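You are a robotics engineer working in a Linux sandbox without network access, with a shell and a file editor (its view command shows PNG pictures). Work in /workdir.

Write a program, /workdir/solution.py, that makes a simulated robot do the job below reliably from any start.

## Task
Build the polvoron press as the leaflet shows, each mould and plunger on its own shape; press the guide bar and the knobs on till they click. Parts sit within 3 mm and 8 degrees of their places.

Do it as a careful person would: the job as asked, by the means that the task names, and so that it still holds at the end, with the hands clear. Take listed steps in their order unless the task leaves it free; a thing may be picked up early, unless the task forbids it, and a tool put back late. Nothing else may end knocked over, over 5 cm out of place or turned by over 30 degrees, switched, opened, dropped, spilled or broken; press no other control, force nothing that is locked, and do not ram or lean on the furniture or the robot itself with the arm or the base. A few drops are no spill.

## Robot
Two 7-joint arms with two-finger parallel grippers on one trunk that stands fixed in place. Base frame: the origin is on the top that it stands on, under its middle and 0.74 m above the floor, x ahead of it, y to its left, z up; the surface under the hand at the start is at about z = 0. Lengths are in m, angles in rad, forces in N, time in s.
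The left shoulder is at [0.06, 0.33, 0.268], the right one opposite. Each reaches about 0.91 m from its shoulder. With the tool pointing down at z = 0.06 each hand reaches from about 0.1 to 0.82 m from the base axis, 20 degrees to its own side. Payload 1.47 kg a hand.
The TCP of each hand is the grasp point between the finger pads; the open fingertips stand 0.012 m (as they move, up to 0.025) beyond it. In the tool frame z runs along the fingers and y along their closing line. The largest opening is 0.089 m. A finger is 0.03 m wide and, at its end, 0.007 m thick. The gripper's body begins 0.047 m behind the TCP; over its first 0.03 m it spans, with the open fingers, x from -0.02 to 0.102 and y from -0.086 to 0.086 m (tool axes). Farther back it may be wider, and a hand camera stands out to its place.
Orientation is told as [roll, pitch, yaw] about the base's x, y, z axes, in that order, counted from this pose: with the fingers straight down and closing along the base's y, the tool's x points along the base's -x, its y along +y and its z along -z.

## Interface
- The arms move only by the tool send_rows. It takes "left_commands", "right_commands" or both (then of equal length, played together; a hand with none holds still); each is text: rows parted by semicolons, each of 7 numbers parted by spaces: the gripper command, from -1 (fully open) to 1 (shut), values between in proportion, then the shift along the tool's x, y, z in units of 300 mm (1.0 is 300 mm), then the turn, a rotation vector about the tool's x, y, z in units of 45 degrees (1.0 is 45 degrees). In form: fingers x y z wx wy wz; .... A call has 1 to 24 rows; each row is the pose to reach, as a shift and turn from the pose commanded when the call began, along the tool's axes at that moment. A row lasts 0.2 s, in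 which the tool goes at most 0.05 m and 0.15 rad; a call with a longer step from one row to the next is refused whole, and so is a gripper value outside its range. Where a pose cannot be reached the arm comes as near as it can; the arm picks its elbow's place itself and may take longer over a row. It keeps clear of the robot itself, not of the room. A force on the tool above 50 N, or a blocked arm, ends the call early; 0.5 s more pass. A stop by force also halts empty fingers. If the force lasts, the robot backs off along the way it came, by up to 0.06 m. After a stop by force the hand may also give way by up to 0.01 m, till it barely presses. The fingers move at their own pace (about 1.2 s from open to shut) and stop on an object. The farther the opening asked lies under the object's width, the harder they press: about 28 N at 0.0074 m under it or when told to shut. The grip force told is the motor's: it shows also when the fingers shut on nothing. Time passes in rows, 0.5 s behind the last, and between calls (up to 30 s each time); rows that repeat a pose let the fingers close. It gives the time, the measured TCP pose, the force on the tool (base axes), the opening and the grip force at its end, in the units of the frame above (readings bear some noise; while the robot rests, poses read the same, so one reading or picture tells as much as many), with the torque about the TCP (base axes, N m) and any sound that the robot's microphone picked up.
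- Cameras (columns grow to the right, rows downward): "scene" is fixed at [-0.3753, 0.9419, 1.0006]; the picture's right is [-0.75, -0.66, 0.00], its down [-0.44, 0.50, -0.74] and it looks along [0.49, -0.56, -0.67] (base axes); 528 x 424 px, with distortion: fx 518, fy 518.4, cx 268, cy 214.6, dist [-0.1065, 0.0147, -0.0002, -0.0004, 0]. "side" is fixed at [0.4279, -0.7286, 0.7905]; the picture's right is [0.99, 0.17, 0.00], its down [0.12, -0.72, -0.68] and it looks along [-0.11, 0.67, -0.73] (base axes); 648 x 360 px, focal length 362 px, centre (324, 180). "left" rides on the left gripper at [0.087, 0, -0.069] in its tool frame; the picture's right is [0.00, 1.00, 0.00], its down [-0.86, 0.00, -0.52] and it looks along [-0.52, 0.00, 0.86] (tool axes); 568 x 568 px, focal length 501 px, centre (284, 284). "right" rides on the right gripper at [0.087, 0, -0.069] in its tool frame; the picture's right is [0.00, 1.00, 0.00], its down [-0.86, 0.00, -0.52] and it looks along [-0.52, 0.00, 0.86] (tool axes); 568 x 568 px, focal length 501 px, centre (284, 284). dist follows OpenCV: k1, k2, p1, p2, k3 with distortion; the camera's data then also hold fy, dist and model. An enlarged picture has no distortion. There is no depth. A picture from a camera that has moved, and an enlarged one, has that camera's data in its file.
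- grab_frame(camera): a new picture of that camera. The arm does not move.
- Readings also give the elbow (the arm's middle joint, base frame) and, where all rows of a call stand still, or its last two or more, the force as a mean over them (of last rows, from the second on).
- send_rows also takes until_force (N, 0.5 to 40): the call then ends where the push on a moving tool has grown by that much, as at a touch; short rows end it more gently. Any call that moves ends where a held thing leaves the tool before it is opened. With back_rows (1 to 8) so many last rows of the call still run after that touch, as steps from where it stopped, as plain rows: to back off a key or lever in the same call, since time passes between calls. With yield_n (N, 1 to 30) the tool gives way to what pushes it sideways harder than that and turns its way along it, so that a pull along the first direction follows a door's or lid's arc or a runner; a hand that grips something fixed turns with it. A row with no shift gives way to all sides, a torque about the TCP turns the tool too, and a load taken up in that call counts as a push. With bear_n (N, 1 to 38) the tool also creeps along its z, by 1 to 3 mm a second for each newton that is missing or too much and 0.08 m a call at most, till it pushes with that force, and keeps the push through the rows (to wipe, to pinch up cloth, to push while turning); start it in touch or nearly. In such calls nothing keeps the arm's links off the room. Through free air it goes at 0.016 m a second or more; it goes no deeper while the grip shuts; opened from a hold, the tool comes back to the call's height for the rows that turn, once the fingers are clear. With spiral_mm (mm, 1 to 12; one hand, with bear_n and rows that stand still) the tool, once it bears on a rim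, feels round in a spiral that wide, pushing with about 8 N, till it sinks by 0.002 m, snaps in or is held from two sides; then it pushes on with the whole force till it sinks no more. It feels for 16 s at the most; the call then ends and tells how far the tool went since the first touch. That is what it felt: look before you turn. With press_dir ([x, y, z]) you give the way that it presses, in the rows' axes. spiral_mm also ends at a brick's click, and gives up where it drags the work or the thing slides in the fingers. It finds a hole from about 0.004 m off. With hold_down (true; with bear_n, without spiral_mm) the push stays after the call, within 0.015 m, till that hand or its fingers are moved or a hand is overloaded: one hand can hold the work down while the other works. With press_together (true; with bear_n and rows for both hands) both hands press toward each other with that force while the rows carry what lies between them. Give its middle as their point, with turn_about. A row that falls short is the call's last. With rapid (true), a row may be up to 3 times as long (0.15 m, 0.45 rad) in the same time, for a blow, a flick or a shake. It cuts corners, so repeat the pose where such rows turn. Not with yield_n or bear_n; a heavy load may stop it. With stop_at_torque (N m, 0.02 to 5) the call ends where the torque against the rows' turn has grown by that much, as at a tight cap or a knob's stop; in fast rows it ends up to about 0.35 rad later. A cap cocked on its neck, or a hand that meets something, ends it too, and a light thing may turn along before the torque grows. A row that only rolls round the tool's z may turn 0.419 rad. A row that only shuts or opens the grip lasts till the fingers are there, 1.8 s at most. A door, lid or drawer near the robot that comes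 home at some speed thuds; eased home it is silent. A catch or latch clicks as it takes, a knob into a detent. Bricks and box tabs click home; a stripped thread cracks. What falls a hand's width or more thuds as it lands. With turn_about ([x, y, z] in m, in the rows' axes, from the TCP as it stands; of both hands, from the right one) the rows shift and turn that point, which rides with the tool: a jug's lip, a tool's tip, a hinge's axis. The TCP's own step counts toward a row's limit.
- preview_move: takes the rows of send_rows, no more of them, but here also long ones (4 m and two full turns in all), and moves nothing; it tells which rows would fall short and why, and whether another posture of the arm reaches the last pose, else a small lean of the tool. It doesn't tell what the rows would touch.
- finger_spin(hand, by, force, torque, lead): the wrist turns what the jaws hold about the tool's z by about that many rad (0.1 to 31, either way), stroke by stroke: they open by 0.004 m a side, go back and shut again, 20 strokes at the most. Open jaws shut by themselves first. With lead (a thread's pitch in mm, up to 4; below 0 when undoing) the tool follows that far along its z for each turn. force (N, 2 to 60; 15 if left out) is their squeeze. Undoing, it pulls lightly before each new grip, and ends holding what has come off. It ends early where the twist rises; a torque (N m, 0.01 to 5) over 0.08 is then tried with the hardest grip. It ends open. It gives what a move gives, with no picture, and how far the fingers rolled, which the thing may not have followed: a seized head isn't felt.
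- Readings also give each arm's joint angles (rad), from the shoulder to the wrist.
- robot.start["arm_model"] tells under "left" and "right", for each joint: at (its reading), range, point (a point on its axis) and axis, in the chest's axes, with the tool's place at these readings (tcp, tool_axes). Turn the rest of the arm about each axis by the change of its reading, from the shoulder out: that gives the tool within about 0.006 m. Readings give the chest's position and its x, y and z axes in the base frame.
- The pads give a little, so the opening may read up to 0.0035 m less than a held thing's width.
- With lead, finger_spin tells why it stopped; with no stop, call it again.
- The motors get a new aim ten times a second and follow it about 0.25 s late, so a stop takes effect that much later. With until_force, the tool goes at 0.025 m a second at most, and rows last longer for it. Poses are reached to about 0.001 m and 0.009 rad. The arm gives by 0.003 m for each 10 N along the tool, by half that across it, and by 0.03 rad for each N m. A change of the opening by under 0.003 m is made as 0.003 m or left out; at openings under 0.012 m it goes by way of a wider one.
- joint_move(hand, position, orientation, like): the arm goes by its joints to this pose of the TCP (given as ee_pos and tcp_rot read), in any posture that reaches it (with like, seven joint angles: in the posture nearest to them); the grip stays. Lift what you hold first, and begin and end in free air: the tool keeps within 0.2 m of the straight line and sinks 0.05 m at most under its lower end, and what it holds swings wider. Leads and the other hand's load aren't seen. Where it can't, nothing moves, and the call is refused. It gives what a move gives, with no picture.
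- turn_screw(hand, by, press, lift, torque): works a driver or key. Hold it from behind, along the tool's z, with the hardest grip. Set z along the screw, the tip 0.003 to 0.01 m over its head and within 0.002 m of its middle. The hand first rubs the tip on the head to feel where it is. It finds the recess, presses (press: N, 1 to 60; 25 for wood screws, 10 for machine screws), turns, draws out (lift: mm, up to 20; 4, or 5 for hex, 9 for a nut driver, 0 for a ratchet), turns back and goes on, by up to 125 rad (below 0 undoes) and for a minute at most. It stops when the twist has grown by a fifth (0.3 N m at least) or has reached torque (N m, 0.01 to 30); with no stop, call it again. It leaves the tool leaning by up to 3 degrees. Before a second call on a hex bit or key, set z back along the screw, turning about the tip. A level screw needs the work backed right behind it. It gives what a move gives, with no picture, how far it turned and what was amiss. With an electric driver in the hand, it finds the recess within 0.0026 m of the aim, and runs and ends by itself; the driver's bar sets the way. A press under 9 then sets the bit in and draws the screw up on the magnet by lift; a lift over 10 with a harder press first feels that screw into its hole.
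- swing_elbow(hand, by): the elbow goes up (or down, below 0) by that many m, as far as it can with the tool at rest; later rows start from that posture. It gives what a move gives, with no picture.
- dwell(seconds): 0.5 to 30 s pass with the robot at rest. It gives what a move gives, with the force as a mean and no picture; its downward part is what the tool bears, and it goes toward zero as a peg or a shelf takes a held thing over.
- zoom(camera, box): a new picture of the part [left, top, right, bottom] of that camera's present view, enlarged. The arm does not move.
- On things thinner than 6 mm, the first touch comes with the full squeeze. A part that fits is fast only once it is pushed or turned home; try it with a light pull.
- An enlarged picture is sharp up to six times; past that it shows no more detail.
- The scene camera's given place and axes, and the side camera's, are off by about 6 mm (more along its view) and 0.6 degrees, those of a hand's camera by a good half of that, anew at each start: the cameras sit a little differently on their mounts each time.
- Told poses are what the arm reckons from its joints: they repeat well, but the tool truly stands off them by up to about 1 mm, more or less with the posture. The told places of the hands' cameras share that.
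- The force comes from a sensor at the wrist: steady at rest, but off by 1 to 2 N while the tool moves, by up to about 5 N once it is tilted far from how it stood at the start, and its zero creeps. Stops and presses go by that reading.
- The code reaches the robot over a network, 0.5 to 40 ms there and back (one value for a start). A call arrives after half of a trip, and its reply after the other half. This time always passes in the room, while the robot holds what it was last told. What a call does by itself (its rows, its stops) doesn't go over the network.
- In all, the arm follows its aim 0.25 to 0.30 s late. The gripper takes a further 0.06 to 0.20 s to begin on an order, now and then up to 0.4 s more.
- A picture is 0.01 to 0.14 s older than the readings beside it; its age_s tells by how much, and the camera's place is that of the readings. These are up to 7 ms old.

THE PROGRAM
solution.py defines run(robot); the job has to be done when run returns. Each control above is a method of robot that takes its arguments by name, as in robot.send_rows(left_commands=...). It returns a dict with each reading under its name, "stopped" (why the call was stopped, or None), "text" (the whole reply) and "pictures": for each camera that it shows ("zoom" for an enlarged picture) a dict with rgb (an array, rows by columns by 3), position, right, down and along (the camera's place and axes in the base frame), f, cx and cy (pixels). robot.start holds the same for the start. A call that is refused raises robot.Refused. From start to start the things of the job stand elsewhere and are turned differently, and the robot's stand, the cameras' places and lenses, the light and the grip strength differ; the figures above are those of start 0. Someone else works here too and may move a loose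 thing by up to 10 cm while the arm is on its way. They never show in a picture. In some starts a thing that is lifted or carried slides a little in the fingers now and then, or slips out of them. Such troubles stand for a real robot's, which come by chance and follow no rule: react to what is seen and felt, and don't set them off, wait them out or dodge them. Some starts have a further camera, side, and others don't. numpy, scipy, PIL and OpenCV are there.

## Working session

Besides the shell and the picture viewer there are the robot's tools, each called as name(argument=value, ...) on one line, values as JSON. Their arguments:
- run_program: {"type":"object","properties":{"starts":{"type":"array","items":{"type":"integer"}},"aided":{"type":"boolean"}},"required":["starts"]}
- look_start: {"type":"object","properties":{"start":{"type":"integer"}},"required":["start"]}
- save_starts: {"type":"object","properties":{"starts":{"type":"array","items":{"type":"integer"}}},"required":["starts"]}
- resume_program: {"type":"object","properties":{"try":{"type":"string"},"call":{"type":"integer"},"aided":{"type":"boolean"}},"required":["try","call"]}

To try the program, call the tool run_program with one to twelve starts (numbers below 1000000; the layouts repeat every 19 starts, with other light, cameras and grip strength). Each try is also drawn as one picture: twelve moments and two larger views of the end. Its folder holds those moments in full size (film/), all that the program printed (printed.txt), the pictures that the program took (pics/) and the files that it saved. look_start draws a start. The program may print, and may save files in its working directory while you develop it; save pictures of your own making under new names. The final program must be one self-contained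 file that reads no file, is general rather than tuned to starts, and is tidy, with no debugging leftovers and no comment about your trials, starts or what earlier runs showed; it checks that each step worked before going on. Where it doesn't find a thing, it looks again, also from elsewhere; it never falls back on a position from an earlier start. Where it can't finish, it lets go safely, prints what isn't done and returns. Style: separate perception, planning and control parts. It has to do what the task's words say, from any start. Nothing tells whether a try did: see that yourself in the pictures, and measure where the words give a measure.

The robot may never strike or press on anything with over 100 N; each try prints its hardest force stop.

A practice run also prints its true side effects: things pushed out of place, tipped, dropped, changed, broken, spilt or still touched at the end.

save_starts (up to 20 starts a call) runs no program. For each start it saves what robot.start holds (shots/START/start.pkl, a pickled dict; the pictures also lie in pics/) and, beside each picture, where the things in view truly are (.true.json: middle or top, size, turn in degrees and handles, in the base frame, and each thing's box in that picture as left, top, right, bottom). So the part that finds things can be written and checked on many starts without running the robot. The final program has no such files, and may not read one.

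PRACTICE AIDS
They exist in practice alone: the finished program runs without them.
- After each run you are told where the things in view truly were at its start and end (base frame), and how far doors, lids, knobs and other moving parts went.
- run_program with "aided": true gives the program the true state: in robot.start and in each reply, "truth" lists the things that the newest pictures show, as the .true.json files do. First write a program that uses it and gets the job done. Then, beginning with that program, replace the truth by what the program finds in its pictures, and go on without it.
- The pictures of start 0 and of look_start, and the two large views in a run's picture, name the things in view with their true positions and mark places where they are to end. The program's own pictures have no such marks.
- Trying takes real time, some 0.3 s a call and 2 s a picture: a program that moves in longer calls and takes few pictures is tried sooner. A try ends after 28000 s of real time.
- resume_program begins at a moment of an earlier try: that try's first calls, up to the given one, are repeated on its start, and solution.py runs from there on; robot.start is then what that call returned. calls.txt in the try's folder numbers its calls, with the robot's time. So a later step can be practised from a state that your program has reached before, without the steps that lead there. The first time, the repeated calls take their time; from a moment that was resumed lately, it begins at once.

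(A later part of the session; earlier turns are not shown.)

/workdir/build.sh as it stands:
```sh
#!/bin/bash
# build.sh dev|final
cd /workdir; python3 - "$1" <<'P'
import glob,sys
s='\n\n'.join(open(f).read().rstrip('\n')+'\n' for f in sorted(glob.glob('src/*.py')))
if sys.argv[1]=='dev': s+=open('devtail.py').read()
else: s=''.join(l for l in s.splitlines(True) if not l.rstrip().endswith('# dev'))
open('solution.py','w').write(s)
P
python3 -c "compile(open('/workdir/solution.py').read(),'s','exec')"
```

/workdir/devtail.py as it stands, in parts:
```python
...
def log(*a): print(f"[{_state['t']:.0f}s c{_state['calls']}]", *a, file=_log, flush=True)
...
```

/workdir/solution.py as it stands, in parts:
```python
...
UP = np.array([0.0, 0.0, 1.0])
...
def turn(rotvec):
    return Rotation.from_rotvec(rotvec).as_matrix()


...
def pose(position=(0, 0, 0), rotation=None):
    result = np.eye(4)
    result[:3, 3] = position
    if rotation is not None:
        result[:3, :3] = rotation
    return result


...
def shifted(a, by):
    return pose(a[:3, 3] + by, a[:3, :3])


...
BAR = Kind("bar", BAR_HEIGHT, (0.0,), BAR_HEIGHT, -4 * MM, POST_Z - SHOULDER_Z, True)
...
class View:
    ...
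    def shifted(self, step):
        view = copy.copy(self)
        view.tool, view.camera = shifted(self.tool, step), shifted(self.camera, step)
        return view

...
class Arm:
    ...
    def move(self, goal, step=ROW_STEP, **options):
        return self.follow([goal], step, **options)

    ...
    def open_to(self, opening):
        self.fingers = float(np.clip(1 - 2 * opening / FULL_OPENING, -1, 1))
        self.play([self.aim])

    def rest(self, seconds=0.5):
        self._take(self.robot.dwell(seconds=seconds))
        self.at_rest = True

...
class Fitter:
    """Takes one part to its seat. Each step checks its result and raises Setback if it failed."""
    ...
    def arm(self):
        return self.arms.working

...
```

View /workdir/view/a.png

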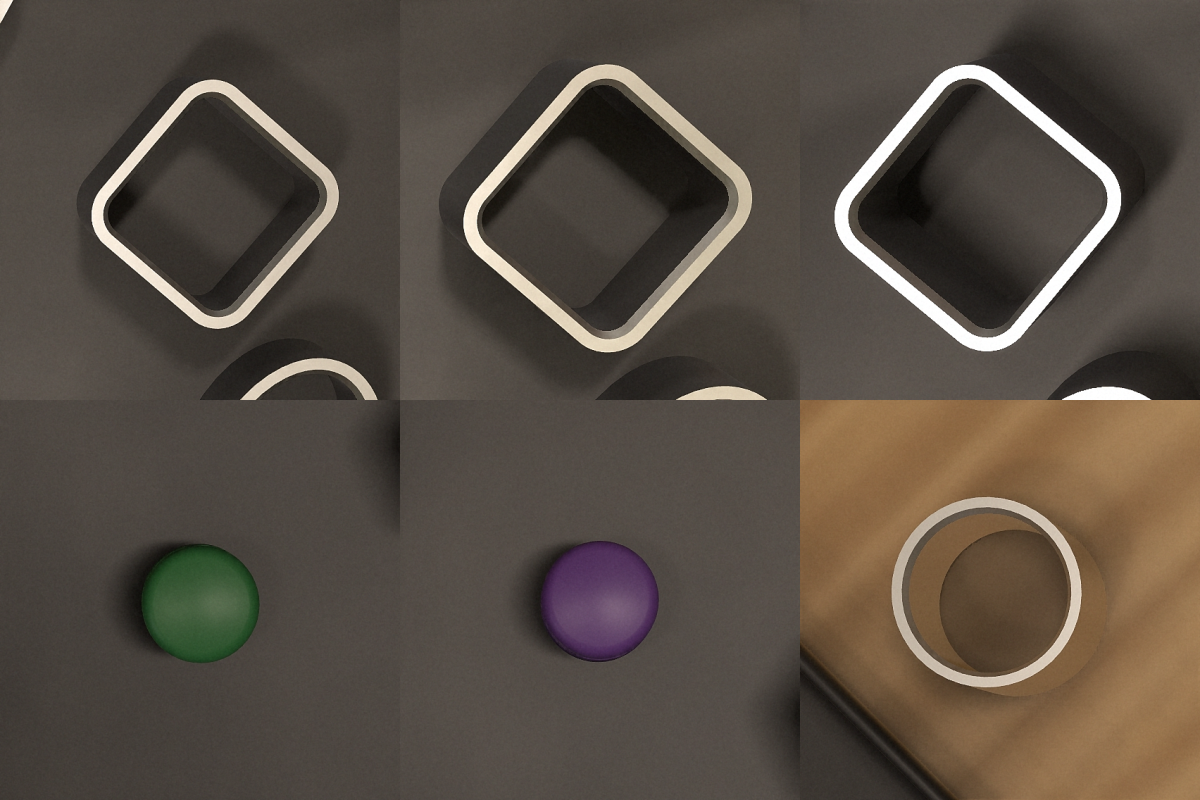

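```bash
cd /workdir; for f in $(grep -l "\] SETBACK.*slipped" runs/*/log.txt); do python3 - $f <<'E'
import sys,re
L=open(sys.argv[1]).read().splitlines()
for i,l in enumerate(L):
    if '] SETBACK' in l and 'slipped' in l:
        j=max(k for k in range(i) if '  grip ' in L[k]); t=lambda s:int(re.match(r'\[(\d+)s',s)[1]); c=lambda s:int(re.match(r'\[\d+s c(\d+)',s)[1])
        steps=[x.split(']',1)[1].split()[0] for x in L[j+1:i]]
        nxt=next((x for x in L[i:] if '] plan' in x or 'seated' in x),'')
        print(sys.argv[1][5:-8],l.split('SETBACK')[1][:19],'+%ds +%dc'%(t(l)-t(L[j]),c(l)-c(L[j])),[s for s in steps if s not in '*'],re.findall(r'\(.*?\)',L[max(k for k in range(i) if '] plan' in L[k])])[:1],re.findall(r'\(.*?\)',nxt)[:1])
E
done
```

```text
012_start44  six-sided plunger  +3s +2c ['MOVED', 'stop'] ['(403.1 -266.8 4.1 y35.0 t0.0)'] ['(408.2 -268.7 4.2 y32.4 t0.1)']
012_start45  round plunger it s +2s +2c ['MOVED', 'stop'] ['(482.9 27.9 -0.0 y-0.0 t0.1)'] []
012_start50  six-sided plunger  +3s +2c ['MOVED', 'stop'] ['(449.5 -246.9 0.9 y34.8 t0.1)'] ['(452.4 -242.0 2.0 y33.8 t0.1)']
012_start50  square plunger it  +2s +2c ['MOVED', 'stop'] ['(331.5 -320.9 5.6 y56.9 t0.1)'] []
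012_start52  six-sided mould it +3s +2c ['MOVED', 'stop', 'MOVED'] ['(303.7 309.3 4.9 y44.8 t0.0)'] ['(465.8 278.2 4.3 y21.1 t0.0)']
017_start49  round plunger it s +3s +3c ['MOVED', 'MOVED', 'stop'] ['(265.6 -535.3 4.5 y-0.0 t0.1)'] ['(269.5 -507.5 21.3 y54.5 t99.7)']
017_start55  triangular mould i +8s +7c ['held', 'bed', 'stop'] ['(237.7 140.0 4.5 y23.3 t0.0)'] ['(365.6 -161.3 20.3 y148.4 t0.0)']
017_start77  guide bar it slipp +3s +2c ['stop'] ['(404.4 -556.4 15.1 y23.7 t0.8)'] []
017_start85  oval plunger it sl +2s +2c ['stop'] ['(282.9 -366.2 3.6 y56.1 t0.1)'] ['(281.7 -366.4 2.8 y54.0 t0.3)']
017_start92  round plunger it s +3s +2c ['MOVED', 'stop'] ['(224.8 -269.0 1.6 y0.0 t0.1)'] ['(459.0 -426.1 2.2 y12.6 t0.0)']
018_start77  oval plunger it sl +2s +2c ['MOVED', 'stop'] ['(234.6 -492.5 5.6 y52.4 t0.1)'] ['(248.4 -494.5 4.1 y50.2 t0.1)']
018_start77  round plunger it s +2s +2c ['MOVED', 'stop'] ['(492.9 -455.5 2.8 y-0.0 t0.1)'] ['(495.8 -450.6 3.8 y-14.9 t0.1)']
018_start77  triangular plunger +3s +2c ['stop'] ['(341.8 -476.0 3.8 y77.6 t0.1)'] ['(344.2 -474.9 4.1 y-39.6 t0.2)']
020_start55  guide bar it slipp +3s +2c ['stop'] ['(364.5 -110.0 68.6 y-90.3 t0.5)'] []
022_start102  triangular plunger +3s +2c ['MOVED', 'stop'] ['(429.0 -21.3 2.8 y104.8 t0.1)'] ['(432.3 -25.5 3.7 y-139.1 t0.4)']
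```

```bash
cd /workdir; cat > exp_slip.py <<'E'

import random
_pick = Fitter.pick; _dropped = set(); _rnd = []
def _slipping_pick(self, part, grip):
    load = _pick(self, part, grip); arm = self.arm
    if not _rnd: _rnd.append(random.Random(int(self.scene.bed[1, 3] * 1e6)))
    rnd = _rnd[0]
    if part not in _dropped:
        _dropped.add(part)
        if rnd.random() < {'bar': 1.0, 'plunger': 0.5, 'mould': 0.3, 'knob': 0.4}[part.kind.name]:
            h = rnd.uniform(0.03, 0.12); lean = 0.04 if part.kind is BAR else 0.12
            arm.move(shifted(arm.aim, UP * h) @ pose(rotation=turn([rnd.uniform(-0.1, 0.1), rnd.uniform(-lean, lean), 0])))
            arm.open_to(load.width + 0.005); arm.rest(1.0); arm.open_to(0)
            log('EXP drop', part.name, round(h, 2))
    return load
Fitter.pick = _slipping_pick
def print(*a):
    if not str(a[0]).endswith('fingers.'): __import__('builtins').print(*a)
E
./build.sh dev; cat exp_slip.py >> solution.py; python3 -c "compile(open('/workdir/solution.py').read(),'s','exec')"
```

```text
(no output)
```

run_program(starts=[120,121,122,123,124,125,126,127,128,129,130,131], aided=true)

```text
start 120: the program crashed; ended at 22 s after 20 calls; force stops 0; side effects: none; picture: runs/024_start120/film.png
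truly, at the start (base frame, m): press bed middle [0.361, -0.01, 0.055], turned -88.0 degrees; round mould middle [0.254, 0.207, 0.016], turned 158.0 degrees; round plunger middle [0.249, -0.337, 0.043], turned 162.0 degrees; square mould middle [0.217, 0.272, 0.016], turned 175.0 degrees; square plunger middle [0.311, -0.23, 0.043], turned -116.0 degrees; oval mould middle [0.453, 0.229, 0.016], turned -67.0 degrees; oval plunger middle [0.142, -0.229, 0.039], turned -38.0 degrees; triangular mould middle [0.383, 0.235, 0.016], turned -46.0 degrees; triangular plunger middle [0.375, -0.327, 0.043], turned 143.0 degrees; six-sided mould middle [0.305, 0.31, 0.016], turned -75.0 degrees; six-sided plunger middle [0.402, -0.267, 0.043], turned -85.0 degrees; red knob middle [0.411, 0.388, 0.014], turned -90.0 degrees; blue knob middle [0.22, 0.353, 0.014], turned -32.0 degrees; yellow knob middle [0.467, 0.388, 0.014], turned -90.0 degrees; green knob middle [0.299, 0.388, 0.014], turned -90.0 degrees; purple knob middle [0.355, 0.388, 0.014], turned -90.0 degrees
truly, at the end (base frame, m): press bed middle [0.361, -0.01, 0.055], turned -88.0 degrees; round mould middle [0.254, 0.207, 0.016], turned 158.0 degrees; round plunger middle [0.249, -0.337, 0.043], turned 162.0 degrees; square mould middle [0.217, 0.272, 0.016], turned 175.0 degrees; square plunger middle [0.311, -0.23, 0.043], turned -116.0 degrees; oval mould middle [0.453, 0.229, 0.016], turned -67.0 degrees; oval plunger middle [0.142, -0.229, 0.039], turned -38.0 degrees; triangular mould middle [0.383, 0.235, 0.016], turned -46.0 degrees; triangular plunger middle [0.375, -0.327, 0.043], turned 143.0 degrees; six-sided mould middle [0.305, 0.31, 0.016], turned -75.0 degrees; six-sided plunger middle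 [0.402, -0.267, 0.043], turned -85.0 degrees; red knob middle [0.411, 0.388, 0.014], turned -90.0 degrees; blue knob middle [0.22, 0.353, 0.014], turned -32.0 degrees; yellow knob middle [0.467, 0.388, 0.014], turned -90.0 degrees; green knob middle [0.299, 0.388, 0.014], turned -90.0 degrees; purple knob middle [0.355, 0.388, 0.014], turned -90.0 degrees
Traceback (most recent call last):
  File "solution.py", line 2421, in run
    def run(robot): _run(Spy(robot))
                    ~~~~^^^^^^^^^^^^
  File "solution.py", line 2374, in run
    if scout.prepare():
       ~~~~~~~~~~~~~^^
  File "solution.py", line 1935, in prepare
    if not (self.calibrate(side) or self.find_bed() and self.calibrate(side)):
            ~~~~~~~~~~~~~~^^^^^^
  File "solution.py", line 1995, in calibrate
    log('calibrated', side, len(views), round(agreement, 2), desc(bed), desc(inverse(CAMERA_MOUNT) @ mount))  # dev
    ~~~^^^^^^^^^^^^^^^^^^^^^^^^^^^^^^^^^^^^^^^^^^^^^^^^^^^^^^^^^^^^^^^^^^^^^^^^^^^^^^^^^^^^^^^^^^^^^^^^^^^^^
  File "solution.py", line 2388, in log
    def log(*a): print(f"[{_state['t']:.0f}s c{_state['calls']}]", *a, file=_log, flush=True)
                 ~~~~~^^^^^^^^^^^^^^^^^^^^^^^^^^^^^^^^^^^^^^^^^^^^^^^^^^^^^^^^^^^^^^^^^^^^^^^
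TypeError: print() got an unexpected keyword argument 'file'

start 121: the program crashed; ended at 26 s after 21 calls; force stops 0; side effects: none; picture: runs/024_start121/film.png
truly, at the start (base frame, m): press bed middle [0.332, 0.133, 0.055], turned -175.0 degrees; round mould middle [0.482, 0.495, 0.016], turned 97.0 degrees; round plunger middle [0.484, 0.028, 0.039], turned -117.0 degrees; square mould middle [0.211, 0.349, 0.012], turned -150.0 degrees; square plunger middle [0.374, -0.037, 0.043], turned -92.0 degrees; oval mould middle [0.468, 0.428, 0.016], turned -12.0 degrees; oval plunger middle [0.115, -0.009, 0.039], turned -40.0 degrees; triangular mould middle [0.437, 0.329, 0.012], turned 110.0 degrees; triangular plunger middle [0.426, -0.022, 0.043], turned 105.0 degrees; six-sided mould middle [0.245, 0.484, 0.016], turned 128.0 degrees; six-sided plunger middle [0.476, -0.123, 0.043], turned -94.0 degrees; red knob middle [0.411, 0.588, 0.014], turned -90.0 degrees; blue knob middle [0.13, 0.642, 0.01], turned -130.0 degrees; yellow knob middle [0.467, 0.588, 0.014], turned -90.0 degrees; green knob middle [0.299, 0.588, 0.014], turned -90.0 degrees; purple knob middle [0.355, 0.588, 0.014], turned -90.0 degrees
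truly, at the end (base frame, m): press bed middle [0.332, 0.133, 0.055], turned -175.0 degrees; round mould middle [0.482, 0.495, 0.016], turned 97.0 degrees; round plunger middle [0.484, 0.028, 0.039], turned -117.0 degrees; square mould middle [0.211, 0.349, 0.012], turned -150.0 degrees; square plunger middle [0.374, -0.037, 0.043], turned -92.0 degrees; oval mould middle [0.468, 0.428, 0.016], turned -12.0 degrees; oval plunger middle [0.115, -0.009, 0.039], turned -40.0 degrees; triangular mould middle [0.437, 0.329, 0.012], turned 110.0 degrees; triangular plunger middle [0.426, -0.022, 0.043], turned 105.0 degrees; six-sided mould middle [0.245, 0.484, 0.016], turned 128.0 degrees; six-sided plunger middle [0.476, -0.123, 0.043], turned -94.0 degrees; red knob middle [0.411, 0.588, 0.014], turned -90.0 degrees; blue knob middle [0.13, 0.642, 0.01], turned -130.0 degrees; yellow knob middle [0.467, 0.588, 0.014], turned -90.0 degrees; green knob middle [0.299, 0.588, 0.014], turned -90.0 degrees; purple knob middle [0.355, 0.588, 0.014], turned -90.0 degrees
Traceback (most recent call last):
  File "solution.py", line 2421, in run
    def run(robot): _run(Spy(robot))
                    ~~~~^^^^^^^^^^^^
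  File "solution.py", line 2374, in run
    if scout.prepare():
       ~~~~~~~~~~~~~^^
  File "solution.py", line 1935, in prepare
    if not (self.calibrate(side) or self.find_bed() and self.calibrate(side)):
            ~~~~~~~~~~~~~~^^^^^^
  File "solution.py", line 1995, in calibrate
    log('calibrated', side, len(views), round(agreement, 2), desc(bed), desc(inverse(CAMERA_MOUNT) @ mount))  # dev
    ~~~^^^^^^^^^^^^^^^^^^^^^^^^^^^^^^^^^^^^^^^^^^^^^^^^^^^^^^^^^^^^^^^^^^^^^^^^^^^^^^^^^^^^^^^^^^^^^^^^^^^^^
  File "solution.py", line 2388, in log
    def log(*a): print(f"[{_state['t']:.0f}s c{_state['calls']}]", *a, file=_log, flush=True)
                 ~~~~~^^^^^^^^^^^^^^^^^^^^^^^^^^^^^^^^^^^^^^^^^^^^^^^^^^^^^^^^^^^^^^^^^^^^^^^
TypeError: print() got an unexpected keyword argument 'file'

start 122: the program crashed; ended at 25 s after 21 calls; force stops 0; side effects: none; picture: runs/024_start122/film.png
truly, at the start (base frame, m): press bed middle [0.319, -0.144, 0.055], turned -5.0 degrees; round mould middle [0.446, 0.118, 0.016], turned 39.0 degrees; round plunger middle [0.314, -0.421, 0.043], turned 44.0 degrees; square mould middle [0.321, 0.122, 0.016], turned -103.0 degrees; square plunger middle [0.473, -0.307, 0.043], turned 1.0 degrees; oval mould middle [0.438, 0.221, 0.016], turned 111.0 degrees; oval plunger middle [0.296, -0.361, 0.043], turned 149.0 degrees; triangular mould middle [0.295, 0.029, 0.012], turned -134.0 degrees; triangular plunger middle [0.475, -0.408, 0.043], turned -10.0 degrees; six-sided mould middle [0.274, 0.216, 0.016], turned 43.0 degrees; six-sided plunger middle [0.395, -0.361, 0.043], turned 27.0 degrees; red knob middle [0.411, 0.288, 0.014], turned -90.0 degrees; blue knob middle [0.083, 0.217, 0.01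], turned -119.0 degrees; yellow knob middle [0.467, 0.288, 0.014], turned -90.0 degrees; green knob middle [0.299, 0.288, 0.014], turned -90.0 degrees; purple knob middle [0.355, 0.288, 0.014], turned -90.0 degrees
truly, at the end (base frame, m): press bed middle [0.319, -0.144, 0.055], turned -5.0 degrees; round mould middle [0.446, 0.118, 0.016], turned 39.0 degrees; round plunger middle [0.314, -0.421, 0.043], turned 44.0 degrees; square mould middle [0.321, 0.122, 0.016], turned -103.0 degrees; square plunger middle [0.473, -0.307, 0.043], turned 1.0 degrees; oval mould middle [0.438, 0.221, 0.016], turned 111.0 degrees; oval plunger middle [0.296, -0.361, 0.043], turned 149.0 degrees; triangular mould middle [0.295, 0.029, 0.012], turned -134.0 degrees; triangular plunger middle [0.475, -0.408, 0.043], turned -10.0 degrees; six-sided mould middle [0.274, 0.216, 0.016], turned 43.0 degrees; six-sided plunger middle [0.395, -0.361, 0.043], turned 27.0 degrees; red knob middle [0.411, 0.288, 0.014], turned -90.0 degrees; blue knob middle [0.083, 0.217, 0.01], turned -119.0 degrees; yellow knob middle [0.467, 0.288, 0.014], turned -90.0 degrees; green knob middle [0.299, 0.288, 0.014], turned -90.0 degrees; purple knob middle [0.355, 0.288, 0.014], turned -90.0 degrees
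Traceback (most recent call last):
  File "solution.py", line 2421, in run
    def run(robot): _run(Spy(robot))
                    ~~~~^^^^^^^^^^^^
  File "solution.py", line 2374, in run
    if scout.prepare():
       ~~~~~~~~~~~~~^^
  File "solution.py", line 1935, in prepare
    if not (self.calibrate(side) or self.find_bed() and self.calibrate(side)):
            ~~~~~~~~~~~~~~^^^^^^
  File "solution.py", line 1995, in calibrate
    log('calibrated', side, len(views), round(agreement, 2), desc(bed), desc(inverse(CAMERA_MOUNT) @ mount))  # dev
    ~~~^^^^^^^^^^^^^^^^^^^^^^^^^^^^^^^^^^^^^^^^^^^^^^^^^^^^^^^^^^^^^^^^^^^^^^^^^^^^^^^^^^^^^^^^^^^^^^^^^^^^^
  File "solution.py", line 2388, in log
    def log(*a): print(f"[{_state['t']:.0f}s c{_state['calls']}]", *a, file=_log, flush=True)
                 ~~~~~^^^^^^^^^^^^^^^^^^^^^^^^^^^^^^^^^^^^^^^^^^^^^^^^^^^^^^^^^^^^^^^^^^^^^^^
TypeError: print() got an unexpected keyword argument 'file'

start 123: the program crashed; ended at 26 s after 21 calls; force stops 0; side effects: none; picture: runs/024_start123/film.png
truly, at the start (base frame, m): press bed middle [0.351, -0.125, 0.055], turned -5.0 degrees; round mould middle [0.32, 0.205, 0.016], turned 174.0 degrees; round plunger middle [0.455, -0.248, 0.039], turned -132.0 degrees; square mould middle [0.24, 0.107, 0.016], turned -42.0 degrees; square plunger middle [0.488, -0.351, 0.043], turned -38.0 degrees; oval mould middle [0.245, 0.193, 0.016], turned -32.0 degrees; oval plunger middle [0.281, -0.365, 0.043], turned 56.0 degrees; triangular mould middle [0.444, 0.032, 0.012], turned 169.0 degrees; triangular plunger middle [0.469, -0.438, 0.043], turned -132.0 degrees; six-sided mould middle [0.36, 0.134, 0.016], turned -52.0 degrees; six-sided plunger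 middle [0.39, -0.334, 0.043], turned 39.0 degrees; red knob middle [0.411, 0.288, 0.014], turned -90.0 degrees; blue knob middle [0.117, 0.232, 0.01], turned 137.0 degrees; yellow knob middle [0.467, 0.288, 0.014], turned -90.0 degrees; green knob middle [0.299, 0.288, 0.014], turned -90.0 degrees; purple knob middle [0.355, 0.288, 0.014], turned -90.0 degrees
truly, at the end (base frame, m): press bed middle [0.351, -0.125, 0.055], turned -5.0 degrees; round mould middle [0.32, 0.205, 0.016], turned 174.0 degrees; round plunger middle [0.455, -0.248, 0.039], turned -132.0 degrees; square mould middle [0.24, 0.107, 0.016], turned -42.0 degrees; square plunger middle [0.488, -0.351, 0.043], turned -38.0 degrees; oval mould middle [0.245, 0.193, 0.016], turned -32.0 degrees; oval plunger middle [0.281, -0.365, 0.043], turned 56.0 degrees; triangular mould middle [0.444, 0.032, 0.012], turned 169.0 degrees; triangular plunger middle [0.469, -0.438, 0.043], turned -132.0 degrees; six-sided mould middle [0.36, 0.134, 0.016], turned -52.0 degrees; six-sided plunger middle [0.39, -0.334, 0.043], turned 39.0 degrees; red knob middle [0.411, 0.288, 0.014], turned -90.0 degrees; blue knob middle [0.117, 0.232, 0.01], turned 137.0 degrees; yellow knob middle [0.467, 0.288, 0.014], turned -90.0 degrees; green knob middle [0.299, 0.288, 0.014], turned -90.0 degrees; purple knob middle [0.355, 0.288, 0.014], turned -90.0 degrees
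Traceback (most recent call last):
  File "solution.py", line 2421, in run
    def run(robot): _run(Spy(robot))
                    ~~~~^^^^^^^^^^^^
  File "solution.py", line 2374, in run
    if scout.prepare():
       ~~~~~~~~~~~~~^^
  File "solution.py", line 1935, in prepare
    if not (self.calibrate(side) or self.find_bed() and self.calibrate(side)):
            ~~~~~~~~~~~~~~^^^^^^
  File "solution.py", line 1995, in calibrate
    log('calibrated', side, len(views), round(agreement, 2), desc(bed), desc(inverse(CAMERA_MOUNT) @ mount))  # dev
    ~~~^^^^^^^^^^^^^^^^^^^^^^^^^^^^^^^^^^^^^^^^^^^^^^^^^^^^^^^^^^^^^^^^^^^^^^^^^^^^^^^^^^^^^^^^^^^^^^^^^^^^^
  File "solution.py", line 2388, in log
    def log(*a): print(f"[{_state['t']:.0f}s c{_state['calls']}]", *a, file=_log, flush=True)
                 ~~~~~^^^^^^^^^^^^^^^^^^^^^^^^^^^^^^^^^^^^^^^^^^^^^^^^^^^^^^^^^^^^^^^^^^^^^^^
TypeError: print() got an unexpected keyword argument 'file'

start 124: the program crashed; ended at 26 s after 21 calls; force stops 0; side effects: none; picture: runs/024_start124/film.png
truly, at the start (base frame, m): press bed middle [0.328, -0.226, 0.055], turned 176.0 degrees; round mould middle [0.43, 0.009, 0.016], turned -122.0 degrees; round plunger middle [0.302, -0.493, 0.043], turned 170.0 degrees; square mould middle [0.297, 0.09, 0.016], turned 147.0 degrees; square plunger middle [0.352, -0.429, 0.043], turned 122.0 degrees; oval mould middle [0.225, 0.111, 0.016], turned 128.0 degrees; oval plunger middle [0.212, -0.464, 0.043], turned -133.0 degrees; triangular mould middle [0.407, 0.119, 0.016], turned -119.0 degrees; triangular plunger middle [0.418, -0.466, 0.043], turned 46.0 degrees; six-sided mould middle [0.353, 0.014, 0.016], turned -25.0 degrees; six-sided plunger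 middle [0.485, -0.346, 0.039], turned -76.0 degrees; red knob middle [0.411, 0.188, 0.014], turned -90.0 degrees; blue knob middle [0.085, 0.197, 0.01], turned 80.0 degrees; yellow knob middle [0.467, 0.188, 0.014], turned -90.0 degrees; green knob middle [0.299, 0.188, 0.014], turned -90.0 degrees; purple knob middle [0.355, 0.188, 0.014], turned -90.0 degrees
truly, at the end (base frame, m): press bed middle [0.328, -0.226, 0.055], turned 176.0 degrees; round mould middle [0.43, 0.009, 0.016], turned -122.0 degrees; round plunger middle [0.302, -0.493, 0.043], turned 170.0 degrees; square mould middle [0.297, 0.09, 0.016], turned 147.0 degrees; square plunger middle [0.352, -0.429, 0.043], turned 122.0 degrees; oval mould middle [0.225, 0.111, 0.016], turned 128.0 degrees; oval plunger middle [0.212, -0.464, 0.043], turned -133.0 degrees; triangular mould middle [0.407, 0.119, 0.016], turned -119.0 degrees; triangular plunger middle [0.418, -0.466, 0.043], turned 46.0 degrees; six-sided mould middle [0.353, 0.014, 0.016], turned -25.0 degrees; six-sided plunger middle [0.485, -0.346, 0.039], turned -76.0 degrees; red knob middle [0.411, 0.188, 0.014], turned -90.0 degrees; blue knob middle [0.085, 0.197, 0.01], turned 80.0 degrees; yellow knob middle [0.467, 0.188, 0.014], turned -90.0 degrees; green knob middle [0.299, 0.188, 0.014], turned -90.0 degrees; purple knob middle [0.355, 0.188, 0.014], turned -90.0 degrees
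Traceback (most recent call last):
  File "solution.py", line 2421, in run
    def run(robot): _run(Spy(robot))
                    ~~~~^^^^^^^^^^^^
  File "solution.py", line 2374, in run
    if scout.prepare():
       ~~~~~~~~~~~~~^^
  File "solution.py", line 1935, in prepare
    if not (self.calibrate(side) or self.find_bed() and self.calibrate(side)):
            ~~~~~~~~~~~~~~^^^^^^
  File "solution.py", line 1995, in calibrate
    log('calibrated', side, len(views), round(agreement, 2), desc(bed), desc(inverse(CAMERA_MOUNT) @ mount))  # dev
    ~~~^^^^^^^^^^^^^^^^^^^^^^^^^^^^^^^^^^^^^^^^^^^^^^^^^^^^^^^^^^^^^^^^^^^^^^^^^^^^^^^^^^^^^^^^^^^^^^^^^^^^^
  File "solution.py", line 2388, in log
    def log(*a): print(f"[{_state['t']:.0f}s c{_state['calls']}]", *a, file=_log, flush=True)
                 ~~~~~^^^^^^^^^^^^^^^^^^^^^^^^^^^^^^^^^^^^^^^^^^^^^^^^^^^^^^^^^^^^^^^^^^^^^^^
TypeError: print() got an unexpected keyword argument 'file'

start 125: the program crashed; ended at 25 s after 21 calls; force stops 0; side effects: none; picture: runs/024_start125/film.png
truly, at the start (base frame, m): press bed middle [0.339, -0.202, 0.055], turned 54.0 degrees; round mould middle [0.485, 0.024, 0.016], turned -45.0 degrees; round plunger middle [0.265, -0.535, 0.043], turned 110.0 degrees; square mould middle [0.229, 0.117, 0.016], turned 15.0 degrees; square plunger middle [0.414, -0.421, 0.043], turned 151.0 degrees; oval mould middle [0.44, 0.112, 0.016], turned 53.0 degrees; oval plunger middle [0.168, -0.477, 0.039], turned -94.0 degrees; triangular mould middle [0.365, 0.001, 0.016], turned 110.0 degrees; triangular plunger middle [0.357, -0.522, 0.043], turned -1.0 degrees; six-sided mould middle [0.339, 0.091, 0.016], turned 118.0 degrees; six-sided plunger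 middle [0.313, -0.465, 0.043], turned 160.0 degrees; red knob middle [0.411, 0.188, 0.014], turned -90.0 degrees; blue knob middle [0.122, 0.212, 0.01], turned 120.0 degrees; yellow knob middle [0.467, 0.188, 0.014], turned -90.0 degrees; green knob middle [0.299, 0.188, 0.014], turned -90.0 degrees; purple knob middle [0.355, 0.188, 0.014], turned -90.0 degrees
truly, at the end (base frame, m): press bed middle [0.339, -0.202, 0.055], turned 54.0 degrees; round mould middle [0.485, 0.024, 0.016], turned -45.0 degrees; round plunger middle [0.265, -0.535, 0.043], turned 110.0 degrees; square mould middle [0.229, 0.117, 0.016], turned 15.0 degrees; square plunger middle [0.414, -0.421, 0.043], turned 151.0 degrees; oval mould middle [0.44, 0.112, 0.016], turned 53.0 degrees; oval plunger middle [0.168, -0.477, 0.039], turned -94.0 degrees; triangular mould middle [0.365, 0.001, 0.016], turned 110.0 degrees; triangular plunger middle [0.357, -0.522, 0.043], turned -1.0 degrees; six-sided mould middle [0.339, 0.091, 0.016], turned 118.0 degrees; six-sided plunger middle [0.313, -0.465, 0.043], turned 160.0 degrees; red knob middle [0.411, 0.188, 0.014], turned -90.0 degrees; blue knob middle [0.122, 0.212, 0.01], turned 120.0 degrees; yellow knob middle [0.467, 0.188, 0.014], turned -90.0 degrees; green knob middle [0.299, 0.188, 0.014], turned -90.0 degrees; purple knob middle [0.355, 0.188, 0.014], turned -90.0 degrees
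Traceback (most recent call last):
  File "solution.py", line 2421, in run
    def run(robot): _run(Spy(robot))
                    ~~~~^^^^^^^^^^^^
  File "solution.py", line 2374, in run
    if scout.prepare():
       ~~~~~~~~~~~~~^^
  File "solution.py", line 1935, in prepare
    if not (self.calibrate(side) or self.find_bed() and self.calibrate(side)):
            ~~~~~~~~~~~~~~^^^^^^
  File "solution.py", line 1995, in calibrate
    log('calibrated', side, len(views), round(agreement, 2), desc(bed), desc(inverse(CAMERA_MOUNT) @ mount))  # dev
    ~~~^^^^^^^^^^^^^^^^^^^^^^^^^^^^^^^^^^^^^^^^^^^^^^^^^^^^^^^^^^^^^^^^^^^^^^^^^^^^^^^^^^^^^^^^^^^^^^^^^^^^^
  File "solution.py", line 2388, in log
    def log(*a): print(f"[{_state['t']:.0f}s c{_state['calls']}]", *a, file=_log, flush=True)
                 ~~~~~^^^^^^^^^^^^^^^^^^^^^^^^^^^^^^^^^^^^^^^^^^^^^^^^^^^^^^^^^^^^^^^^^^^^^^^
TypeError: print() got an unexpected keyword argument 'file'

start 126: the program crashed; ended at 26 s after 22 calls; force stops 0; side effects: none; picture: runs/024_start126/film.png
truly, at the start (base frame, m): press bed middle [0.329, -0.047, 0.055], turned 2.0 degrees; round mould middle [0.427, 0.122, 0.016], turned 102.0 degrees; round plunger middle [0.217, -0.243, 0.039], turned -13.0 degrees; square mould middle [0.371, 0.207, 0.016], turned -14.0 degrees; square plunger middle [0.331, -0.322, 0.043], turned -123.0 degrees; oval mould middle [0.474, 0.204, 0.016], turned 63.0 degrees; oval plunger middle [0.249, -0.307, 0.043], turned -110.0 degrees; triangular mould middle [0.341, 0.115, 0.016], turned 62.0 degrees; triangular plunger middle [0.34, -0.412, 0.043], turned 138.0 degrees; six-sided mould middle [0.237, 0.229, 0.016], turned -158.0 degrees; six-sided plunger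 middle [0.45, -0.248, 0.039], turned 155.0 degrees; red knob middle [0.411, 0.288, 0.014], turned -90.0 degrees; blue knob middle [0.076, 0.189, 0.01], turned 179.0 degrees; yellow knob middle [0.467, 0.288, 0.014], turned -90.0 degrees; green knob middle [0.299, 0.288, 0.014], turned -90.0 degrees; purple knob middle [0.355, 0.288, 0.014], turned -90.0 degrees
truly, at the end (base frame, m): press bed middle [0.329, -0.047, 0.055], turned 2.0 degrees; round mould middle [0.427, 0.122, 0.016], turned 102.0 degrees; round plunger middle [0.217, -0.243, 0.039], turned -13.0 degrees; square mould middle [0.371, 0.207, 0.016], turned -14.0 degrees; square plunger middle [0.331, -0.322, 0.043], turned -123.0 degrees; oval mould middle [0.474, 0.204, 0.016], turned 63.0 degrees; oval plunger middle [0.249, -0.307, 0.043], turned -110.0 degrees; triangular mould middle [0.341, 0.115, 0.016], turned 62.0 degrees; triangular plunger middle [0.34, -0.412, 0.043], turned 138.0 degrees; six-sided mould middle [0.237, 0.229, 0.016], turned -158.0 degrees; six-sided plunger middle [0.45, -0.248, 0.039], turned 155.0 degrees; red knob middle [0.411, 0.288, 0.014], turned -90.0 degrees; blue knob middle [0.076, 0.189, 0.01], turned 179.0 degrees; yellow knob middle [0.467, 0.288, 0.014], turned -90.0 degrees; green knob middle [0.299, 0.288, 0.014], turned -90.0 degrees; purple knob middle [0.355, 0.288, 0.014], turned -90.0 degrees
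Traceback (most recent call last):
  File "solution.py", line 2421, in run
    def run(robot): _run(Spy(robot))
                    ~~~~^^^^^^^^^^^^
  File "solution.py", line 2374, in run
    if scout.prepare():
       ~~~~~~~~~~~~~^^
  File "solution.py", line 1935, in prepare
    if not (self.calibrate(side) or self.find_bed() and self.calibrate(side)):
            ~~~~~~~~~~~~~~^^^^^^
  File "solution.py", line 1995, in calibrate
    log('calibrated', side, len(views), round(agreement, 2), desc(bed), desc(inverse(CAMERA_MOUNT) @ mount))  # dev
    ~~~^^^^^^^^^^^^^^^^^^^^^^^^^^^^^^^^^^^^^^^^^^^^^^^^^^^^^^^^^^^^^^^^^^^^^^^^^^^^^^^^^^^^^^^^^^^^^^^^^^^^^
  File "solution.py", line 2388, in log
    def log(*a): print(f"[{_state['t']:.0f}s c{_state['calls']}]", *a, file=_log, flush=True)
                 ~~~~~^^^^^^^^^^^^^^^^^^^^^^^^^^^^^^^^^^^^^^^^^^^^^^^^^^^^^^^^^^^^^^^^^^^^^^^
TypeError: print() got an unexpected keyword argument 'file'

start 127: the program crashed; ended at 26 s after 21 calls; force stops 0; side effects: none; picture: runs/024_start127/film.png
truly, at the start (base frame, m): press bed middle [0.371, -0.1, 0.055], turned -95.0 degrees; round mould middle [0.455, 0.135, 0.016], turned -90.0 degrees; round plunger middle [0.224, -0.244, 0.039], turned 58.0 degrees; square mould middle [0.233, 0.039, 0.012], turned -54.0 degrees; square plunger middle [0.47, -0.424, 0.043], turned 24.0 degrees; oval mould middle [0.225, 0.154, 0.016], turned 105.0 degrees; oval plunger middle [0.24, -0.384, 0.043], turned 134.0 degrees; triangular mould middle [0.327, 0.12, 0.016], turned -171.0 degrees; triangular plunger middle [0.466, -0.33, 0.043], turned 0.0 degrees; six-sided mould middle [0.394, 0.108, 0.016], turned -32.0 degrees; six-sided plunger middle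 [0.302, -0.368, 0.043], turned 27.0 degrees; red knob middle [0.411, 0.288, 0.014], turned -90.0 degrees; blue knob middle [0.234, 0.299, 0.014], turned 65.0 degrees; yellow knob middle [0.467, 0.288, 0.014], turned -90.0 degrees; green knob middle [0.299, 0.288, 0.014], turned -90.0 degrees; purple knob middle [0.355, 0.288, 0.014], turned -90.0 degrees
truly, at the end (base frame, m): press bed middle [0.371, -0.1, 0.055], turned -95.0 degrees; round mould middle [0.455, 0.135, 0.016], turned -90.0 degrees; round plunger middle [0.224, -0.244, 0.039], turned 58.0 degrees; square mould middle [0.233, 0.039, 0.012], turned -54.0 degrees; square plunger middle [0.47, -0.424, 0.043], turned 24.0 degrees; oval mould middle [0.225, 0.154, 0.016], turned 105.0 degrees; oval plunger middle [0.24, -0.384, 0.043], turned 134.0 degrees; triangular mould middle [0.327, 0.12, 0.016], turned -171.0 degrees; triangular plunger middle [0.466, -0.33, 0.043], turned 0.0 degrees; six-sided mould middle [0.394, 0.108, 0.016], turned -32.0 degrees; six-sided plunger middle [0.302, -0.368, 0.043], turned 27.0 degrees; red knob middle [0.411, 0.288, 0.014], turned -90.0 degrees; blue knob middle [0.234, 0.299, 0.014], turned 65.0 degrees; yellow knob middle [0.467, 0.288, 0.014], turned -90.0 degrees; green knob middle [0.299, 0.288, 0.014], turned -90.0 degrees; purple knob middle [0.355, 0.288, 0.014], turned -90.0 degrees
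Traceback (most recent call last):
  File "solution.py", line 2421, in run
    def run(robot): _run(Spy(robot))
                    ~~~~^^^^^^^^^^^^
  File "solution.py", line 2374, in run
    if scout.prepare():
       ~~~~~~~~~~~~~^^
  File "solution.py", line 1935, in prepare
    if not (self.calibrate(side) or self.find_bed() and self.calibrate(side)):
            ~~~~~~~~~~~~~~^^^^^^
  File "solution.py", line 1995, in calibrate
    log('calibrated', side, len(views), round(agreement, 2), desc(bed), desc(inverse(CAMERA_MOUNT) @ mount))  # dev
    ~~~^^^^^^^^^^^^^^^^^^^^^^^^^^^^^^^^^^^^^^^^^^^^^^^^^^^^^^^^^^^^^^^^^^^^^^^^^^^^^^^^^^^^^^^^^^^^^^^^^^^^^
  File "solution.py", line 2388, in log
    def log(*a): print(f"[{_state['t']:.0f}s c{_state['calls']}]", *a, file=_log, flush=True)
                 ~~~~~^^^^^^^^^^^^^^^^^^^^^^^^^^^^^^^^^^^^^^^^^^^^^^^^^^^^^^^^^^^^^^^^^^^^^^^
TypeError: print() got an unexpected keyword argument 'file'

start 128: the program crashed; ended at 25 s after 21 calls; force stops 0; side effects: none; picture: runs/024_start128/film.png
truly, at the start (base frame, m): press bed middle [0.362, -0.007, 0.055], turned -93.0 degrees; round mould middle [0.207, 0.143, 0.012], turned 17.0 degrees; round plunger middle [0.338, -0.324, 0.043], turned 4.0 degrees; square mould middle [0.226, 0.303, 0.016], turned 151.0 degrees; square plunger middle [0.488, -0.159, 0.039], turned 86.0 degrees; oval mould middle [0.447, 0.25, 0.016], turned -12.0 degrees; oval plunger middle [0.123, -0.232, 0.039], turned 63.0 degrees; triangular mould middle [0.311, 0.202, 0.016], turned -120.0 degrees; triangular plunger middle [0.47, -0.305, 0.043], turned -22.0 degrees; six-sided mould middle [0.305, 0.31, 0.016], turned -75.0 degrees; six-sided plunger middle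 [0.392, -0.314, 0.043], turned -151.0 degrees; red knob middle [0.411, 0.388, 0.014], turned -90.0 degrees; blue knob middle [0.231, 0.425, 0.014], turned -116.0 degrees; yellow knob middle [0.467, 0.388, 0.014], turned -90.0 degrees; green knob middle [0.299, 0.388, 0.014], turned -90.0 degrees; purple knob middle [0.355, 0.388, 0.014], turned -90.0 degrees
truly, at the end (base frame, m): press bed middle [0.362, -0.007, 0.055], turned -93.0 degrees; round mould middle [0.207, 0.143, 0.012], turned 17.0 degrees; round plunger middle [0.338, -0.324, 0.043], turned 4.0 degrees; square mould middle [0.226, 0.303, 0.016], turned 151.0 degrees; square plunger middle [0.488, -0.159, 0.039], turned 86.0 degrees; oval mould middle [0.447, 0.25, 0.016], turned -12.0 degrees; oval plunger middle [0.123, -0.232, 0.039], turned 63.0 degrees; triangular mould middle [0.311, 0.202, 0.016], turned -120.0 degrees; triangular plunger middle [0.47, -0.305, 0.043], turned -22.0 degrees; six-sided mould middle [0.305, 0.31, 0.016], turned -75.0 degrees; six-sided plunger middle [0.392, -0.314, 0.043], turned -151.0 degrees; red knob middle [0.411, 0.388, 0.014], turned -90.0 degrees; blue knob middle [0.231, 0.425, 0.014], turned -116.0 degrees; yellow knob middle [0.467, 0.388, 0.014], turned -90.0 degrees; green knob middle [0.299, 0.388, 0.014], turned -90.0 degrees; purple knob middle [0.355, 0.388, 0.014], turned -90.0 degrees
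Traceback (most recent call last):
  File "solution.py", line 2421, in run
    def run(robot): _run(Spy(robot))
                    ~~~~^^^^^^^^^^^^
  File "solution.py", line 2374, in run
    if scout.prepare():
       ~~~~~~~~~~~~~^^
  File "solution.py", line 1935, in prepare
    if not (self.calibrate(side) or self.find_bed() and self.calibrate(side)):
            ~~~~~~~~~~~~~~^^^^^^
  File "solution.py", line 1995, in calibrate
    log('calibrated', side, len(views), round(agreement, 2), desc(bed), desc(inverse(CAMERA_MOUNT) @ mount))  # dev
    ~~~^^^^^^^^^^^^^^^^^^^^^^^^^^^^^^^^^^^^^^^^^^^^^^^^^^^^^^^^^^^^^^^^^^^^^^^^^^^^^^^^^^^^^^^^^^^^^^^^^^^^^
  File "solution.py", line 2388, in log
    def log(*a): print(f"[{_state['t']:.0f}s c{_state['calls']}]", *a, file=_log, flush=True)
                 ~~~~~^^^^^^^^^^^^^^^^^^^^^^^^^^^^^^^^^^^^^^^^^^^^^^^^^^^^^^^^^^^^^^^^^^^^^^^
TypeError: print() got an unexpected keyword argument 'file'

start 129: the program crashed; ended at 25 s after 21 calls; force stops 0; side effects: none; picture: runs/024_start129/film.png
truly, at the start (base frame, m): press bed middle [0.285, -0.105, 0.055], turned 74.0 degrees; round mould middle [0.433, 0.181, 0.016], turned -158.0 degrees; round plunger middle [0.287, -0.401, 0.043], turned 3.0 degrees; square mould middle [0.197, 0.207, 0.016], turned 109.0 degrees; square plunger middle [0.408, -0.419, 0.043], turned 49.0 degrees; oval mould middle [0.355, 0.21, 0.016], turned -30.0 degrees; oval plunger middle [0.201, -0.319, 0.043], turned 109.0 degrees; triangular mould middle [0.36, 0.107, 0.016], turned -74.0 degrees; triangular plunger middle [0.348, -0.409, 0.043], turned 156.0 degrees; six-sided mould middle [0.279, 0.221, 0.016], turned -74.0 degrees; six-sided plunger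 middle [0.301, -0.316, 0.043], turned -85.0 degrees; red knob middle [0.361, 0.288, 0.014], turned -90.0 degrees; blue knob middle [0.121, 0.177, 0.01], turned 29.0 degrees; yellow knob middle [0.417, 0.288, 0.014], turned -90.0 degrees; green knob middle [0.249, 0.288, 0.014], turned -90.0 degrees; purple knob middle [0.305, 0.288, 0.014], turned -90.0 degrees
truly, at the end (base frame, m): press bed middle [0.285, -0.105, 0.055], turned 74.0 degrees; round mould middle [0.433, 0.181, 0.016], turned -158.0 degrees; round plunger middle [0.287, -0.401, 0.043], turned 3.0 degrees; square mould middle [0.197, 0.207, 0.016], turned 109.0 degrees; square plunger middle [0.408, -0.419, 0.043], turned 49.0 degrees; oval mould middle [0.355, 0.21, 0.016], turned -30.0 degrees; oval plunger middle [0.201, -0.319, 0.043], turned 109.0 degrees; triangular mould middle [0.36, 0.107, 0.016], turned -74.0 degrees; triangular plunger middle [0.348, -0.409, 0.043], turned 156.0 degrees; six-sided mould middle [0.279, 0.221, 0.016], turned -74.0 degrees; six-sided plunger middle [0.301, -0.316, 0.043], turned -85.0 degrees; red knob middle [0.361, 0.288, 0.014], turned -90.0 degrees; blue knob middle [0.121, 0.177, 0.01], turned 29.0 degrees; yellow knob middle [0.417, 0.288, 0.014], turned -90.0 degrees; green knob middle [0.249, 0.288, 0.014], turned -90.0 degrees; purple knob middle [0.305, 0.288, 0.014], turned -90.0 degrees
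Traceback (most recent call last):
  File "solution.py", line 2421, in run
    def run(robot): _run(Spy(robot))
                    ~~~~^^^^^^^^^^^^
  File "solution.py", line 2374, in run
    if scout.prepare():
       ~~~~~~~~~~~~~^^
  File "solution.py", line 1935, in prepare
    if not (self.calibrate(side) or self.find_bed() and self.calibrate(side)):
            ~~~~~~~~~~~~~~^^^^^^
  File "solution.py", line 1995, in calibrate
    log('calibrated', side, len(views), round(agreement, 2), desc(bed), desc(inverse(CAMERA_MOUNT) @ mount))  # dev
    ~~~^^^^^^^^^^^^^^^^^^^^^^^^^^^^^^^^^^^^^^^^^^^^^^^^^^^^^^^^^^^^^^^^^^^^^^^^^^^^^^^^^^^^^^^^^^^^^^^^^^^^^
  File "solution.py", line 2388, in log
    def log(*a): print(f"[{_state['t']:.0f}s c{_state['calls']}]", *a, file=_log, flush=True)
                 ~~~~~^^^^^^^^^^^^^^^^^^^^^^^^^^^^^^^^^^^^^^^^^^^^^^^^^^^^^^^^^^^^^^^^^^^^^^^
TypeError: print() got an unexpected keyword argument 'file'

start 130: the program crashed; ended at 26 s after 21 calls; force stops 0; side effects: none; picture: runs/024_start130/film.png
truly, at the start (base frame, m): press bed middle [0.298, -0.114, 0.055], turned 149.0 degrees; round mould middle [0.439, 0.043, 0.012], turned 2.0 degrees; round plunger middle [0.222, -0.271, 0.039], turned -10.0 degrees; square mould middle [0.361, 0.118, 0.016], turned 160.0 degrees; square plunger middle [0.495, -0.258, 0.039], turned -14.0 degrees; oval mould middle [0.428, 0.166, 0.016], turned -179.0 degrees; oval plunger middle [0.245, -0.386, 0.043], turned 83.0 degrees; triangular mould middle [0.25, 0.223, 0.016], turned -102.0 degrees; triangular plunger middle [0.461, -0.428, 0.043], turned -107.0 degrees; six-sided mould middle [0.329, 0.225, 0.016], turned -66.0 degrees; six-sided plunger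 middle [0.356, -0.324, 0.043], turned 102.0 degrees; red knob middle [0.411, 0.288, 0.014], turned -90.0 degrees; blue knob middle [0.114, 0.22, 0.01], turned -34.0 degrees; yellow knob middle [0.467, 0.288, 0.014], turned -90.0 degrees; green knob middle [0.299, 0.288, 0.014], turned -90.0 degrees; purple knob middle [0.355, 0.288, 0.014], turned -90.0 degrees
truly, at the end (base frame, m): press bed middle [0.298, -0.114, 0.055], turned 149.0 degrees; round mould middle [0.439, 0.043, 0.012], turned 2.0 degrees; round plunger middle [0.222, -0.271, 0.039], turned -10.0 degrees; square mould middle [0.361, 0.118, 0.016], turned 160.0 degrees; square plunger middle [0.495, -0.258, 0.039], turned -14.0 degrees; oval mould middle [0.428, 0.166, 0.016], turned -179.0 degrees; oval plunger middle [0.245, -0.386, 0.043], turned 83.0 degrees; triangular mould middle [0.25, 0.223, 0.016], turned -102.0 degrees; triangular plunger middle [0.461, -0.428, 0.043], turned -107.0 degrees; six-sided mould middle [0.329, 0.225, 0.016], turned -66.0 degrees; six-sided plunger middle [0.356, -0.324, 0.043], turned 102.0 degrees; red knob middle [0.411, 0.288, 0.014], turned -90.0 degrees; blue knob middle [0.114, 0.22, 0.01], turned -34.0 degrees; yellow knob middle [0.467, 0.288, 0.014], turned -90.0 degrees; green knob middle [0.299, 0.288, 0.014], turned -90.0 degrees; purple knob middle [0.355, 0.288, 0.014], turned -90.0 degrees
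Traceback (most recent call last):
  File "solution.py", line 2421, in run
    def run(robot): _run(Spy(robot))
                    ~~~~^^^^^^^^^^^^
  File "solution.py", line 2374, in run
    if scout.prepare():
       ~~~~~~~~~~~~~^^
  File "solution.py", line 1935, in prepare
    if not (self.calibrate(side) or self.find_bed() and self.calibrate(side)):
            ~~~~~~~~~~~~~~^^^^^^
  File "solution.py", line 1995, in calibrate
    log('calibrated', side, len(views), round(agreement, 2), desc(bed), desc(inverse(CAMERA_MOUNT) @ mount))  # dev
    ~~~^^^^^^^^^^^^^^^^^^^^^^^^^^^^^^^^^^^^^^^^^^^^^^^^^^^^^^^^^^^^^^^^^^^^^^^^^^^^^^^^^^^^^^^^^^^^^^^^^^^^^
  File "solution.py", line 2388, in log
    def log(*a): print(f"[{_state['t']:.0f}s c{_state['calls']}]", *a, file=_log, flush=True)
                 ~~~~~^^^^^^^^^^^^^^^^^^^^^^^^^^^^^^^^^^^^^^^^^^^^^^^^^^^^^^^^^^^^^^^^^^^^^^^
TypeError: print() got an unexpected keyword argument 'file'

start 131: the program crashed; ended at 25 s after 21 calls; force stops 0; side effects: none; picture: runs/024_start131/film.png
truly, at the start (base frame, m): press bed middle [0.366, -0.109, 0.055], turned -91.0 degrees; round mould middle [0.461, 0.228, 0.016], turned 78.0 degrees; round plunger middle [0.306, -0.402, 0.043], turned -130.0 degrees; square mould middle [0.233, 0.23, 0.016], turned 164.0 degrees; square plunger middle [0.304, -0.325, 0.043], turned -93.0 degrees; oval mould middle [0.473, 0.046, 0.012], turned -115.0 degrees; oval plunger middle [0.222, -0.362, 0.043], turned -49.0 degrees; triangular mould middle [0.243, 0.141, 0.016], turned -97.0 degrees; triangular plunger middle [0.259, -0.241, 0.039], turned 103.0 degrees; six-sided mould middle [0.49, 0.115, 0.016], turned -171.0 degrees; six-sided plunger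 middle [0.39, -0.397, 0.043], turned -159.0 degrees; red knob middle [0.411, 0.288, 0.014], turned -90.0 degrees; blue knob middle [0.056, 0.215, 0.01], turned -101.0 degrees; yellow knob middle [0.467, 0.288, 0.014], turned -90.0 degrees; green knob middle [0.299, 0.288, 0.014], turned -90.0 degrees; purple knob middle [0.355, 0.288, 0.014], turned -90.0 degrees
truly, at the end (base frame, m): press bed middle [0.366, -0.109, 0.055], turned -91.0 degrees; round mould middle [0.461, 0.228, 0.016], turned 78.0 degrees; round plunger middle [0.306, -0.402, 0.043], turned -130.0 degrees; square mould middle [0.233, 0.23, 0.016], turned 164.0 degrees; square plunger middle [0.304, -0.325, 0.043], turned -93.0 degrees; oval mould middle [0.473, 0.046, 0.012], turned -115.0 degrees; oval plunger middle [0.222, -0.362, 0.043], turned -49.0 degrees; triangular mould middle [0.243, 0.141, 0.016], turned -97.0 degrees; triangular plunger middle [0.259, -0.241, 0.039], turned 103.0 degrees; six-sided mould middle [0.49, 0.115, 0.016], turned -171.0 degrees; six-sided plunger middle [0.39, -0.397, 0.043], turned -159.0 degrees; red knob middle [0.411, 0.288, 0.014], turned -90.0 degrees; blue knob middle [0.056, 0.215, 0.01], turned -101.0 degrees; yellow knob middle [0.467, 0.288, 0.014], turned -90.0 degrees; green knob middle [0.299, 0.288, 0.014], turned -90.0 degrees; purple knob middle [0.355, 0.288, 0.014], turned -90.0 degrees
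Traceback (most recent call last):
  File "solution.py", line 2421, in run
    def run(robot): _run(Spy(robot))
                    ~~~~^^^^^^^^^^^^
  File "solution.py", line 2374, in run
    if scout.prepare():
       ~~~~~~~~~~~~~^^
  File "solution.py", line 1935, in prepare
    if not (self.calibrate(side) or self.find_bed() and self.calibrate(side)):
            ~~~~~~~~~~~~~~^^^^^^
  File "solution.py", line 1995, in calibrate
    log('calibrated', side, len(views), round(agreement, 2), desc(bed), desc(inverse(CAMERA_MOUNT) @ mount))  # dev
    ~~~^^^^^^^^^^^^^^^^^^^^^^^^^^^^^^^^^^^^^^^^^^^^^^^^^^^^^^^^^^^^^^^^^^^^^^^^^^^^^^^^^^^^^^^^^^^^^^^^^^^^^
  File "solution.py", line 2388, in log
    def log(*a): print(f"[{_state['t']:.0f}s c{_state['calls']}]", *a, file=_log, flush=True)
                 ~~~~~^^^^^^^^^^^^^^^^^^^^^^^^^^^^^^^^^^^^^^^^^^^^^^^^^^^^^^^^^^^^^^^^^^^^^^^
TypeError: print() got an unexpected keyword argument 'file'
```

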